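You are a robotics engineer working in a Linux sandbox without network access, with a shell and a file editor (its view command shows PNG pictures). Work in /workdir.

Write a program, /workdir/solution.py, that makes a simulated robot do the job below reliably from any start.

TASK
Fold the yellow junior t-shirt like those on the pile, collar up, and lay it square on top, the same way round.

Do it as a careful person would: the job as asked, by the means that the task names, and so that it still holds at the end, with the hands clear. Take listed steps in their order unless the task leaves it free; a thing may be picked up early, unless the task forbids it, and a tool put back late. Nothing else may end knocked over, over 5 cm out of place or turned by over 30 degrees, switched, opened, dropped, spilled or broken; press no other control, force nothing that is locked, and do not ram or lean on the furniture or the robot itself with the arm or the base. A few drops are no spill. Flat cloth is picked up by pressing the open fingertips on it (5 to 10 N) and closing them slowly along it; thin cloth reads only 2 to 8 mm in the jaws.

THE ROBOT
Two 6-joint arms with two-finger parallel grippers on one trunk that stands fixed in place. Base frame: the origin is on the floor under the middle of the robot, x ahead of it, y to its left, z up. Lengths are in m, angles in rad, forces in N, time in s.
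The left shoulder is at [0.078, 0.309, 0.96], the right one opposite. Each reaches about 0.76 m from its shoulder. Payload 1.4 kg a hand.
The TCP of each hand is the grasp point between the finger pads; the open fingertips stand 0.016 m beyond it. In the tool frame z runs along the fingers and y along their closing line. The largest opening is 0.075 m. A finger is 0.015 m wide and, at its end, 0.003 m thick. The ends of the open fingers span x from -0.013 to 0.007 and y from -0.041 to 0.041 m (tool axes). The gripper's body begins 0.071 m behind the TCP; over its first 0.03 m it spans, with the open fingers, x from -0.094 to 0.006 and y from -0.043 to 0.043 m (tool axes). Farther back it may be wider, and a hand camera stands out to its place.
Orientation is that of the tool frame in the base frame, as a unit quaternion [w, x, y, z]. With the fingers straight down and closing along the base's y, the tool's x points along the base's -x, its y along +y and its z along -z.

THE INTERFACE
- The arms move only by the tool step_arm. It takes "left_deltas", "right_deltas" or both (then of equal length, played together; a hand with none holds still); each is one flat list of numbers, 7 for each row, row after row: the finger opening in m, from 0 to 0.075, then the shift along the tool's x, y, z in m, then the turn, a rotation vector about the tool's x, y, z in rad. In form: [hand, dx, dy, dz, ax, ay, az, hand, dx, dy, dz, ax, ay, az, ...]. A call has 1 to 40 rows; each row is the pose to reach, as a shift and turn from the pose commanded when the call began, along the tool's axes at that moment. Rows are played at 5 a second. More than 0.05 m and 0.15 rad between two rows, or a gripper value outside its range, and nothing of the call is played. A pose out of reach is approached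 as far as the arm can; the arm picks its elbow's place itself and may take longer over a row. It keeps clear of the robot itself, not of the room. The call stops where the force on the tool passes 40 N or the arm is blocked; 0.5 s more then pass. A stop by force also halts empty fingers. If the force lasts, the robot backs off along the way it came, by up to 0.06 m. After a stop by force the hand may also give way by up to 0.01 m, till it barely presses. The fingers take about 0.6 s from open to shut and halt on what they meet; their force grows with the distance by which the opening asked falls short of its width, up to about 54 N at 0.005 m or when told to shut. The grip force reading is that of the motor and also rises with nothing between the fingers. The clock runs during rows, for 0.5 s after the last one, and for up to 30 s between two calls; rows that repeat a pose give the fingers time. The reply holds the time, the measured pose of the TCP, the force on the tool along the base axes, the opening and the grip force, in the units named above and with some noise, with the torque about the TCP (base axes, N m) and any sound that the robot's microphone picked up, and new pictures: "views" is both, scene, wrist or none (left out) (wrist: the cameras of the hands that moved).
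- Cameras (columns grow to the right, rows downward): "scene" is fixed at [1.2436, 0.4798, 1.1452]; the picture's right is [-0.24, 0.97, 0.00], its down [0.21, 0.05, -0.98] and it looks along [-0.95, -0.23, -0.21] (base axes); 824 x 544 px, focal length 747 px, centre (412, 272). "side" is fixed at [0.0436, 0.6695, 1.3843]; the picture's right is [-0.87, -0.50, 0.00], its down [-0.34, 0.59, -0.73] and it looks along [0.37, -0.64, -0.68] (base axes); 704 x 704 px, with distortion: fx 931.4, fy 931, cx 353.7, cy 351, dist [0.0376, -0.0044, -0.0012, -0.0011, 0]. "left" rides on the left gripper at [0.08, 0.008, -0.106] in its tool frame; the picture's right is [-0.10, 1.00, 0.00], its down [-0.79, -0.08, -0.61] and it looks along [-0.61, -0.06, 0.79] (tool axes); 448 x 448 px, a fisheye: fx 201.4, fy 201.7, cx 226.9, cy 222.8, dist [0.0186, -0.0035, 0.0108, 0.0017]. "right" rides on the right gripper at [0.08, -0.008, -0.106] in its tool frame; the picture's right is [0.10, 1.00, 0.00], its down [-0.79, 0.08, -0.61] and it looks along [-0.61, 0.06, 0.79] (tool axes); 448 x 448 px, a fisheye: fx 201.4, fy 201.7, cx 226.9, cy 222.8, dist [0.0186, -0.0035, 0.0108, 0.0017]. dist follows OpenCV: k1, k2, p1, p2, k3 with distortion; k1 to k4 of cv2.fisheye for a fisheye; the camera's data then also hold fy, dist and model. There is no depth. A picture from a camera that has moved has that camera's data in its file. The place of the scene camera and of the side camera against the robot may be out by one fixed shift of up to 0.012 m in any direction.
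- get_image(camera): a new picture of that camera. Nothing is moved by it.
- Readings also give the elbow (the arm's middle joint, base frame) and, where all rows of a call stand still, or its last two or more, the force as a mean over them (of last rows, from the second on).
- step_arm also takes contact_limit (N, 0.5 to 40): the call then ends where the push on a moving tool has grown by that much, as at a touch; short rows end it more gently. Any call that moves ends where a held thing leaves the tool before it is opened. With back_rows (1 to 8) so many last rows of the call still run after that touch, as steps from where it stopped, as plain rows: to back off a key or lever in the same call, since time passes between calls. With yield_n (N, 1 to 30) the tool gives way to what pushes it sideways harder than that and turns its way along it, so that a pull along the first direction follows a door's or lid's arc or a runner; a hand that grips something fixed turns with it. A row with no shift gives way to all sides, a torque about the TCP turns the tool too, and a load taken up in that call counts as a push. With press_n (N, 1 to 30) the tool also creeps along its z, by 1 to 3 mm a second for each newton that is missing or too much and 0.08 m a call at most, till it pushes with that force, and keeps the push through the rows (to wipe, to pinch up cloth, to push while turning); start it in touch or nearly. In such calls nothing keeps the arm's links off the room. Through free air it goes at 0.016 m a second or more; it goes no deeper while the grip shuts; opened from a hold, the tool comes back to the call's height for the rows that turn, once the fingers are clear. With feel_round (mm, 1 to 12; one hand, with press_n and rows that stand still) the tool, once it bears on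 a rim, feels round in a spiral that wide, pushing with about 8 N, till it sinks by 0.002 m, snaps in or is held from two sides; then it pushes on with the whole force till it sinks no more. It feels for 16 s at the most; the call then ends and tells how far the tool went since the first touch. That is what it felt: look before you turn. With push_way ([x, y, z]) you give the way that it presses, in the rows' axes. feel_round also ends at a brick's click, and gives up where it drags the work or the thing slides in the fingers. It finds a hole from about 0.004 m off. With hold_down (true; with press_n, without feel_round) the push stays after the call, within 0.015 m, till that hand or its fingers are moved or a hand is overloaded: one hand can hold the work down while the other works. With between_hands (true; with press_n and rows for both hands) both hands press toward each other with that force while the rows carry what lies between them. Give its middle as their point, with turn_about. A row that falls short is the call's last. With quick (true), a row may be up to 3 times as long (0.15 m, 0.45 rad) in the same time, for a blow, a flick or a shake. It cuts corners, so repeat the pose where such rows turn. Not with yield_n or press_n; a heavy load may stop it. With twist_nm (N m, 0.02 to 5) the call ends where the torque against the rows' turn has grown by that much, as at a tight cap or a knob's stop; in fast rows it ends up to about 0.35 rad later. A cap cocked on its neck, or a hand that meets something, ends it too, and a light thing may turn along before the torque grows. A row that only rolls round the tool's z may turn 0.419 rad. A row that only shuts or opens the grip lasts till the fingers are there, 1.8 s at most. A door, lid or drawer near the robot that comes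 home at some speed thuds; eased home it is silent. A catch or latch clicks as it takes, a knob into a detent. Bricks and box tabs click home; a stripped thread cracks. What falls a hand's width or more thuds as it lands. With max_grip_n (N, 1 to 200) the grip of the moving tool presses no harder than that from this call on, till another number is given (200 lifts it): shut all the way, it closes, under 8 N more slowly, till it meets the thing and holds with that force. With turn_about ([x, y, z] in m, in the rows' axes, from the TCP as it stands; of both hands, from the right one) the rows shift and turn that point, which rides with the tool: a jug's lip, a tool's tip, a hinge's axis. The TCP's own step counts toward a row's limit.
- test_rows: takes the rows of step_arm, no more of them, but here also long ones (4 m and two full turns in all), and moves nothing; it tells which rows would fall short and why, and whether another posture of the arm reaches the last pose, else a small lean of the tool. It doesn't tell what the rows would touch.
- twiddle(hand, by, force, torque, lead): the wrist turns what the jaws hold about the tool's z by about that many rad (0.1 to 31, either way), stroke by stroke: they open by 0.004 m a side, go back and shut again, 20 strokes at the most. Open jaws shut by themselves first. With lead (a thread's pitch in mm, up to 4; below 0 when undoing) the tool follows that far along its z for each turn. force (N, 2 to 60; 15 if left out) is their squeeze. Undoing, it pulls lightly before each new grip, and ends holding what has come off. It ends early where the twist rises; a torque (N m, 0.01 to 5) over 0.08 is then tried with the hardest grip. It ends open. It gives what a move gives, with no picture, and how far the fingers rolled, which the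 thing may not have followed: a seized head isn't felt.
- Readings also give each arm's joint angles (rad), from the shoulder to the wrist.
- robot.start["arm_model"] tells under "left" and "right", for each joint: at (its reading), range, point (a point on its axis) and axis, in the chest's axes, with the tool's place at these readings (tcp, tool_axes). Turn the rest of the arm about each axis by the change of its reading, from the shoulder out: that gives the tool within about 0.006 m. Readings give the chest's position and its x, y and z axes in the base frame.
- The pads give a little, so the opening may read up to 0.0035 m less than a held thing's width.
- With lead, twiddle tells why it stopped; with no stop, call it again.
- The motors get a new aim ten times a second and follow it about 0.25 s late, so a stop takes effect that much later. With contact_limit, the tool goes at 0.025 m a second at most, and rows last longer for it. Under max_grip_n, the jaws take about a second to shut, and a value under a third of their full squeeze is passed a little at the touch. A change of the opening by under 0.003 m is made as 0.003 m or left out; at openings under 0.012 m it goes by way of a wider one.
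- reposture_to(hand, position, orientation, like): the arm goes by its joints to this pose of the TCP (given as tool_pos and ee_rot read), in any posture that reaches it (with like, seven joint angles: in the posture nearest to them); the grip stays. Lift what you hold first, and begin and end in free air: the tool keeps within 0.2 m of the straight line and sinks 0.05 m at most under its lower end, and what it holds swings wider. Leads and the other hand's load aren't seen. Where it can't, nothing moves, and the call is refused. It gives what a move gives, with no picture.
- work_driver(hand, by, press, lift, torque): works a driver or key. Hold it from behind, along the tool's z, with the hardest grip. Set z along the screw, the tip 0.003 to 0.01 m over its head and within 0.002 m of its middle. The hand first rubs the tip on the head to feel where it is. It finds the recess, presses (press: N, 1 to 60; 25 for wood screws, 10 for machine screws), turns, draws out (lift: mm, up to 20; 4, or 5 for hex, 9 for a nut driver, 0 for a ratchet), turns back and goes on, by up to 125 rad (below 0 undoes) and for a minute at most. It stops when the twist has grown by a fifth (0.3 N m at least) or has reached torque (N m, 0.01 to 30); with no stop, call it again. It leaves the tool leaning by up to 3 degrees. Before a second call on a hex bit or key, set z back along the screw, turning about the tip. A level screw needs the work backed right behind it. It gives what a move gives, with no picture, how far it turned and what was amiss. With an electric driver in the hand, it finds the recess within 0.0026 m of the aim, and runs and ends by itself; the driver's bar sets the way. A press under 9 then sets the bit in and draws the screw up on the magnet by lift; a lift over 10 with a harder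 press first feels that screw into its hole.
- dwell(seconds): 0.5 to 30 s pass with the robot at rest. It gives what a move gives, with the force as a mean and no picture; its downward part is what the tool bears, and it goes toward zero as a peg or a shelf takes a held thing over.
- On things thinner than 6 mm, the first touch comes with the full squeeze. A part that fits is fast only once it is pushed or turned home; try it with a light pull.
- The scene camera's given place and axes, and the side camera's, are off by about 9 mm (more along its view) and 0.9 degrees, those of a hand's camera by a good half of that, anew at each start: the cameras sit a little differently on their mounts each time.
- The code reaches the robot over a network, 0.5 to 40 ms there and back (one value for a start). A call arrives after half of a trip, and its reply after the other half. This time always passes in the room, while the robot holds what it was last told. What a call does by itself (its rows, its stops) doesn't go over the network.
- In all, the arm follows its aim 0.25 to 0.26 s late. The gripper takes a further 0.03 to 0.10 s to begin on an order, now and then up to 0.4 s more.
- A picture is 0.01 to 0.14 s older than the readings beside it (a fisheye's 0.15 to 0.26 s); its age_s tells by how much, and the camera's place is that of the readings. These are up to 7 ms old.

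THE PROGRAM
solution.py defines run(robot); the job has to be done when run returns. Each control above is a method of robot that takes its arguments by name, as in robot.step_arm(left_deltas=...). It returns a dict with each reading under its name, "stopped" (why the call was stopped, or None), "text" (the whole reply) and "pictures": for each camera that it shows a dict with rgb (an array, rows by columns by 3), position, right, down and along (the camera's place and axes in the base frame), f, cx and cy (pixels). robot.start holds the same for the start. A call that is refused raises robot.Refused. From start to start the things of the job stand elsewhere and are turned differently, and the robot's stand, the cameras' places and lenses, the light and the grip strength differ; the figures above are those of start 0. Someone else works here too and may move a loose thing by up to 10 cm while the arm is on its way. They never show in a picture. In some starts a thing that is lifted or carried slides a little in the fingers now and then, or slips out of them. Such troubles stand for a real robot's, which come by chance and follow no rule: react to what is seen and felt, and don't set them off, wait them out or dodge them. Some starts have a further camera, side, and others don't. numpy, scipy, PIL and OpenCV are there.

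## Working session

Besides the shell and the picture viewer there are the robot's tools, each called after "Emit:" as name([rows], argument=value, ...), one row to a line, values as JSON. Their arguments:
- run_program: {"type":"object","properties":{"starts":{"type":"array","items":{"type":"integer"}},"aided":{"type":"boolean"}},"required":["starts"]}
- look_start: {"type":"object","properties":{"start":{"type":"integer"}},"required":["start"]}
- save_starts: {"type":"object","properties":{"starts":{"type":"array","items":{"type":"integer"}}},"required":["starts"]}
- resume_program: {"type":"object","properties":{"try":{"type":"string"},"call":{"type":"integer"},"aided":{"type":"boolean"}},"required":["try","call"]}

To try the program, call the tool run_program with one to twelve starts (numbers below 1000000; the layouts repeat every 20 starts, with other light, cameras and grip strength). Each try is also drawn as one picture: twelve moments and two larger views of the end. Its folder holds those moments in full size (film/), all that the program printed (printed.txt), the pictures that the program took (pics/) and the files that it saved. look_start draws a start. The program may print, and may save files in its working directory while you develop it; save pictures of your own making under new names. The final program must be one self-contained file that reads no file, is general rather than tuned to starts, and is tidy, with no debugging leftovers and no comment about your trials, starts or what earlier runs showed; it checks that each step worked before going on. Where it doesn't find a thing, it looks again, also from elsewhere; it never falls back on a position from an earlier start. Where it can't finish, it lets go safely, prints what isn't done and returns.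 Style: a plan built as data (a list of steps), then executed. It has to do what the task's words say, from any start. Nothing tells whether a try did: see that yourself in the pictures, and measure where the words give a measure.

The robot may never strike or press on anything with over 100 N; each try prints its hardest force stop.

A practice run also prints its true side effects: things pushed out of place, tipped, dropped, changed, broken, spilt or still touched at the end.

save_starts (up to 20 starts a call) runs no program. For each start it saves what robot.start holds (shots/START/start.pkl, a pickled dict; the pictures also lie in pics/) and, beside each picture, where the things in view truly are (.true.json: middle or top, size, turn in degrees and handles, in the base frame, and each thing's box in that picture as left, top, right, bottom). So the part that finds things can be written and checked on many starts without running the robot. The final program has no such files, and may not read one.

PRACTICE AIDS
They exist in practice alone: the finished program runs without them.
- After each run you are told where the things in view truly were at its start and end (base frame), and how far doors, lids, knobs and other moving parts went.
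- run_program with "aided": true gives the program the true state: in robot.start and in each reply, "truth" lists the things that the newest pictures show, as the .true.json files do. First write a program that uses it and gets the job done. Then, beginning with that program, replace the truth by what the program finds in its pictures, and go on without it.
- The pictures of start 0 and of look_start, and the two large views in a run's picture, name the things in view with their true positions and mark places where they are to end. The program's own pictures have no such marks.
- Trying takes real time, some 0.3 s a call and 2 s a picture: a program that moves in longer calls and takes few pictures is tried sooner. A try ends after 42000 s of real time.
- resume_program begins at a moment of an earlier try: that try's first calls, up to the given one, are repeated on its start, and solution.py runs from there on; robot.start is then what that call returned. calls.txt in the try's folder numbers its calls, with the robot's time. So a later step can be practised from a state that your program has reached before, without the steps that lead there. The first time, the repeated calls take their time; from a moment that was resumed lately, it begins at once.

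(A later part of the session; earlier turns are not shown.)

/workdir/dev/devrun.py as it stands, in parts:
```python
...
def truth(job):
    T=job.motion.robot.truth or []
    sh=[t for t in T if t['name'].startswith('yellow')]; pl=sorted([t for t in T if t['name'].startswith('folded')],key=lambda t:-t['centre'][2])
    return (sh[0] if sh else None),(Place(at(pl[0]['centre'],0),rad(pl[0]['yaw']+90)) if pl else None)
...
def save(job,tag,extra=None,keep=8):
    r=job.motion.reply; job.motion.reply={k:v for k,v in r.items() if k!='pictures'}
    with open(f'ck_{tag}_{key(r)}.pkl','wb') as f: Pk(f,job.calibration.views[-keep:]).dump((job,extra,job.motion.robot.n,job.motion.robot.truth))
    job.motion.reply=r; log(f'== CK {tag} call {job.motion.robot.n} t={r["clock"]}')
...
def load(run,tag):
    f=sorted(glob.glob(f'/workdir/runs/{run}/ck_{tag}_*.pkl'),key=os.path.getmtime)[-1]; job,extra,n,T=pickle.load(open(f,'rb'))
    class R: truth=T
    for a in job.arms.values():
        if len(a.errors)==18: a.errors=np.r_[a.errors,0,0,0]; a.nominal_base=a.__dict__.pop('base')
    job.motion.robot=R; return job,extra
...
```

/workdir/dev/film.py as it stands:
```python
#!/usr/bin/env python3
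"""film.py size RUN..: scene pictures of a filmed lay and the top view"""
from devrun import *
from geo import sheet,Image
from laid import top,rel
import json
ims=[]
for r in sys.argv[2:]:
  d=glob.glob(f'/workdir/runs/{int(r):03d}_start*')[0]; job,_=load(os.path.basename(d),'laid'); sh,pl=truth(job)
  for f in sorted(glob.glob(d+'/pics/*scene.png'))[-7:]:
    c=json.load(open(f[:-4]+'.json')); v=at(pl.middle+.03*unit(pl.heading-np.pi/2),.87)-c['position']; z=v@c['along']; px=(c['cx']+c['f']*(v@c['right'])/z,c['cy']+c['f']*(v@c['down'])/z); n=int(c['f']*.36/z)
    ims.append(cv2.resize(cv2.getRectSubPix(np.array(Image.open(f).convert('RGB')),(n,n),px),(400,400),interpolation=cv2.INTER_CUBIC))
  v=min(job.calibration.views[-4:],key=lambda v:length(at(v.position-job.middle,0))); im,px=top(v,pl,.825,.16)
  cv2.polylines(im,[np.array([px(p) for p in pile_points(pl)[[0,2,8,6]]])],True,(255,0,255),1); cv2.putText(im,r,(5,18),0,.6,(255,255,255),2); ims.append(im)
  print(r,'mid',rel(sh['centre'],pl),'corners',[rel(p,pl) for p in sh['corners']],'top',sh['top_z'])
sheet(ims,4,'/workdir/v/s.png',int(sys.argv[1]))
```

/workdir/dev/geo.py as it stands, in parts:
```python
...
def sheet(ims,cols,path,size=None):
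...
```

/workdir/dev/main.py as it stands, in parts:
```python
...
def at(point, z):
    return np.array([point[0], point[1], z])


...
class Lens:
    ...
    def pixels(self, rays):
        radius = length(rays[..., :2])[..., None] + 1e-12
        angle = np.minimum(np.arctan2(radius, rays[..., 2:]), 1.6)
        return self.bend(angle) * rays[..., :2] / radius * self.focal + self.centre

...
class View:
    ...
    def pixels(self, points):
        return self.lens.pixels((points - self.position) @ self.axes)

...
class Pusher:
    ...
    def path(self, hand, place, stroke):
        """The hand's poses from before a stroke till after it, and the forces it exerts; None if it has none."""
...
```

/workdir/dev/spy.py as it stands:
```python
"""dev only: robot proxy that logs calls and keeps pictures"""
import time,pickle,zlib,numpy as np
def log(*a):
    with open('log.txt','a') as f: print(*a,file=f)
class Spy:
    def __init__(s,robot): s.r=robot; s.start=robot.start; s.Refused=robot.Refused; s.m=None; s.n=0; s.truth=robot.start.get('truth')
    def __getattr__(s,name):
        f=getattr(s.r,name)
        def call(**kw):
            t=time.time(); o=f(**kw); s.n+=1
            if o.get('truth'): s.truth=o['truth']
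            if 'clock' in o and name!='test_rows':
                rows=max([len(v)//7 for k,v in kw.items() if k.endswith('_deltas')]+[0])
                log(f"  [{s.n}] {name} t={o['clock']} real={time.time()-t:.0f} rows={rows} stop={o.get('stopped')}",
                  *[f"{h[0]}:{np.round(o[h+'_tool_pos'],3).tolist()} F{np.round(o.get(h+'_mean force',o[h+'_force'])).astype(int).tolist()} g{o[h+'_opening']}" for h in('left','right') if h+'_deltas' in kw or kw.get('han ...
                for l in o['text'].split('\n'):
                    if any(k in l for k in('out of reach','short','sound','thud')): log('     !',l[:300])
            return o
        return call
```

Emit:
resume_program(try="075_start127", call=98, aided=true)

```text
start 127: the program ran to its end; ended at 306 s after 21 calls; force stops 0; side effects: junior pile was pushed out of place; picture: runs/078_start127/film.png
truly, at the start (base frame, m): yellow junior t-shirt middle [0.558, 0.028, 0.77], its own corners (two of the hem, then the upper outer ends) [[0.527, 0.009, 0.742], [0.574, 0.01, 0.742], [0.632, -0.026, 0.741], [0.509, 0.11, 0.741]], the middle of its top edge [0.606, 0.072, 0.741], 20% lying open; folded yellow t-shirt middle [0.557, -0.33, 0.792], turned -103.0 degrees; folded yellow t-shirt middle [0.555, -0.336, 0.771], turned -102.0 degrees; folded yellow t-shirt middle [0.559, -0.341, 0.75], turned -105.0 degrees
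truly, at the end (base frame, m): yellow junior t-shirt middle [0.425, -0.256, 0.817], its own corners (two of the hem, then the upper outer ends) [[0.435, -0.183, 0.809], [0.503, -0.234, 0.813], [0.456, -0.23, 0.813], [0.462, -0.25, 0.821]], the middle of its top edge [0.508, -0.169, 0.792], 31% lying open; folded yellow t-shirt middle [0.422, -0.262, 0.792], turned -46.0 degrees; folded yellow t-shirt middle [0.441, -0.244, 0.771], turned -41.0 degrees; folded yellow t-shirt middle [0.446, -0.238, 0.75], turned -42.0 degrees
```

Emit:
resume_program(try="075_start127", call=98, aided=true)

```text
start 127: the program ran to its end; ended at 305 s after 21 calls; force stops 0; side effects: junior pile was pushed out of place; picture: runs/079_start127/film.png
truly, at the start (base frame, m): yellow junior t-shirt middle [0.558, 0.028, 0.77], its own corners (two of the hem, then the upper outer ends) [[0.527, 0.009, 0.742], [0.574, 0.01, 0.742], [0.632, -0.026, 0.741], [0.509, 0.11, 0.741]], the middle of its top edge [0.606, 0.072, 0.741], 20% lying open; folded yellow t-shirt middle [0.557, -0.33, 0.792], turned -103.0 degrees; folded yellow t-shirt middle [0.555, -0.336, 0.771], turned -102.0 degrees; folded yellow t-shirt middle [0.559, -0.341, 0.75], turned -105.0 degrees
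truly, at the end (base frame, m): yellow junior t-shirt middle [0.423, -0.26, 0.818], its own corners (two of the hem, then the upper outer ends) [[0.433, -0.18, 0.808], [0.482, -0.239, 0.814], [0.46, -0.238, 0.803], [0.449, -0.248, 0.82]], the middle of its top edge [0.516, -0.181, 0.799], 31% lying open; folded yellow t-shirt middle [0.422, -0.262, 0.792], turned -46.0 degrees; folded yellow t-shirt middle [0.441, -0.244, 0.771], turned -41.0 degrees; folded yellow t-shirt middle [0.446, -0.238, 0.75], turned -42.0 degrees
```

```bash
cd /workdir; rm -f v/s.png; python3 dev/film.py 300 78 79
```

```text
78 mid [6, 2, 15] corners [[113, 91, 15], [-96, 90, 41], [-91, -81, 22], [111, -103, 9]] top 0.855
79 mid [2, 1, 16] corners [[107, 92, 21], [-96, 94, 44], [-79, -103, -5], [108, -81, 16]] top 0.85
```

View /workdir/v/s.png

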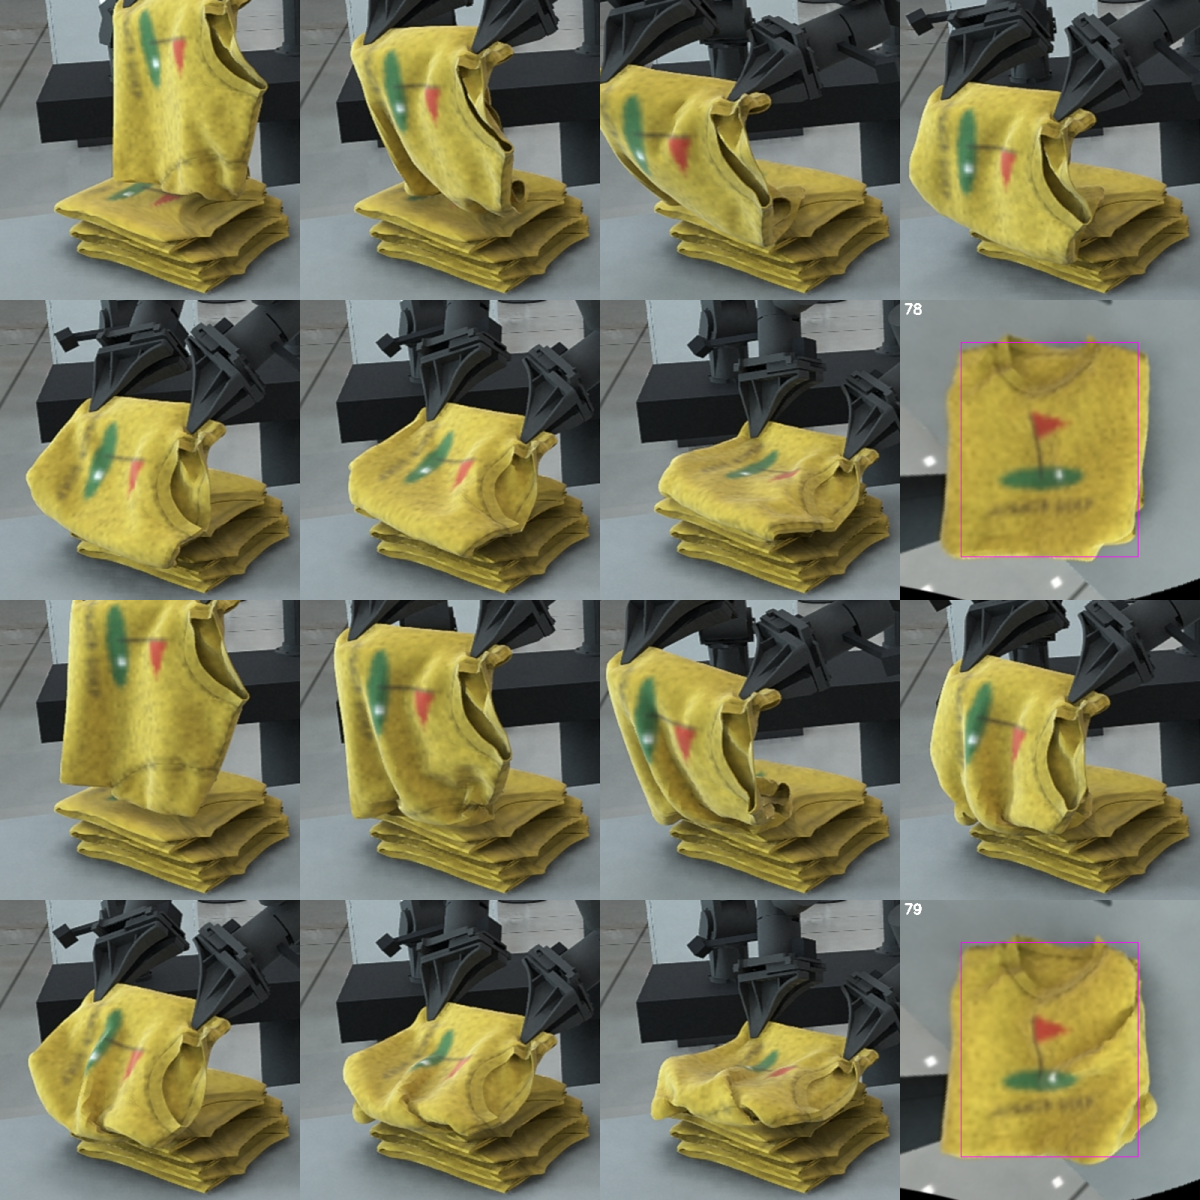

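```bash
cd /workdir
rm -f v/s.png; python3 - <<'E'
import sys,glob; sys.path.insert(0,'dev')
from devrun import *
from geo import sheet,Image
job,_=load('078_start127','laid'); sh,pl=truth(job); ims=[]
for v in job.calibration.views[-4:]:
    c=v.pixels(at(pl.middle,.81)); ims.append(cv2.resize(cv2.getRectSubPix(v.rgb,(200,200),tuple(map(float,c))),(400,400),interpolation=cv2.INTER_CUBIC))
sheet(ims,4,'/workdir/v/s.png',380)
a=Image.open('v/s.png'); b=Image.open('runs/078_start127/film.png'); print(b.size); w,h=b.size
b=b.crop((0,int(h*.55),w,h)); b=b.resize((a.size[0],int(b.size[1]*a.size[0]/w)))
c=Image.new('RGB',(a.size[0],a.size[1]+b.size[1])); c.paste(a,(0,0)); c.paste(b,(0,a.size[1])); c.save('v/s.png')
E
```

```text
(1280, 1000)
```

View /workdir/v/s.png

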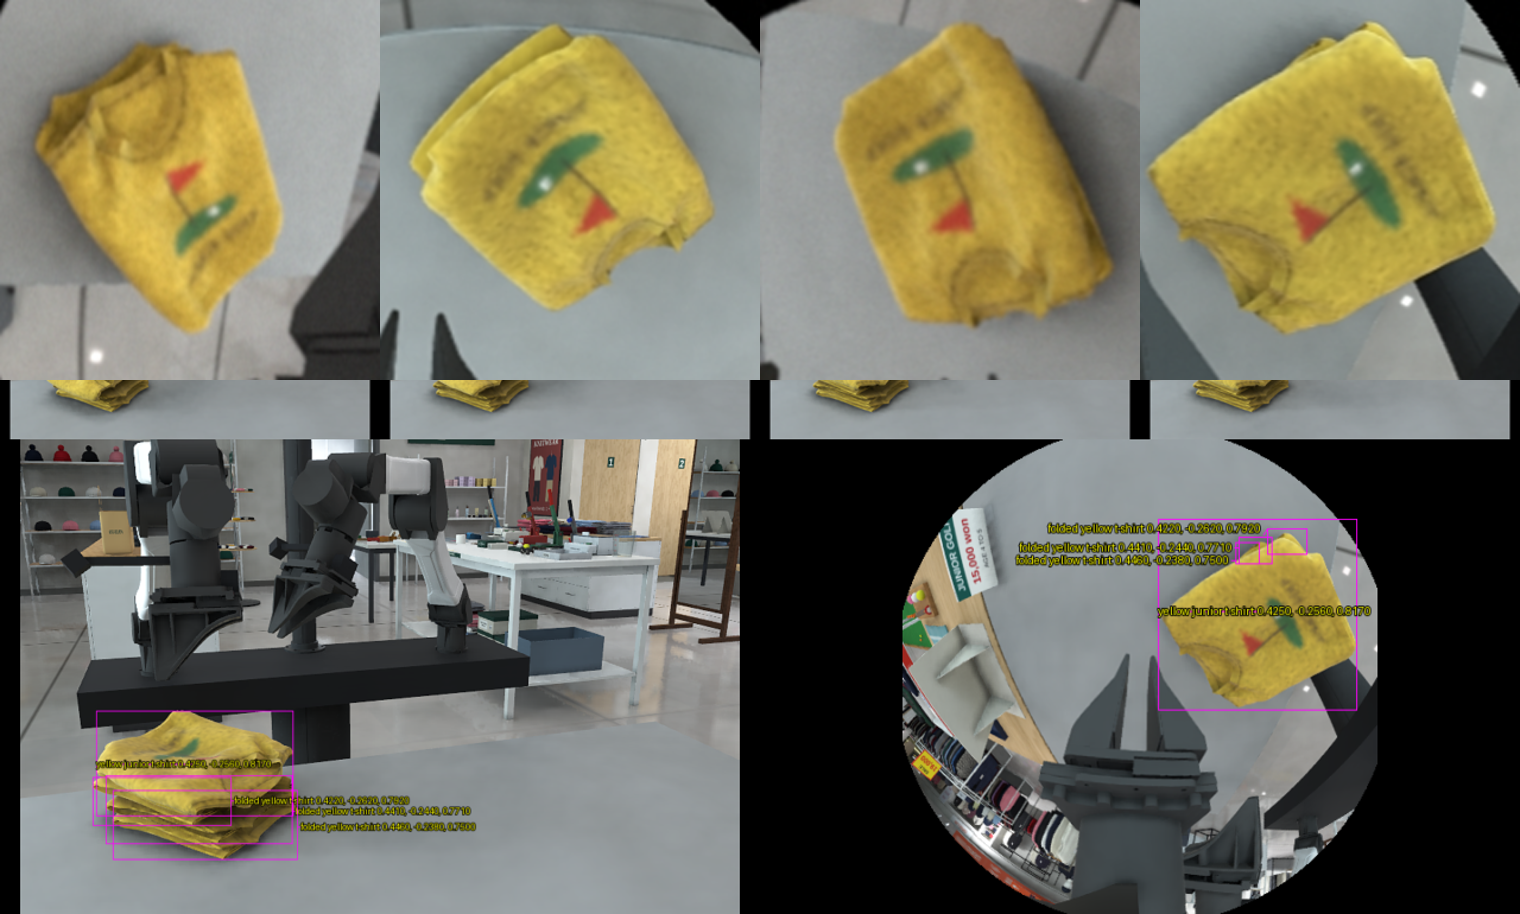

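```bash
cd /workdir; wc -l src/*.py
```

```text
   98 src/a_head.py
  396 src/b_arm.py
  247 src/c_view.py
  199 src/d_find.py
  158 src/e_push.py
  108 src/f_site.py
  305 src/g_job.py
   47 src/h_plan.py
 1558 total
```

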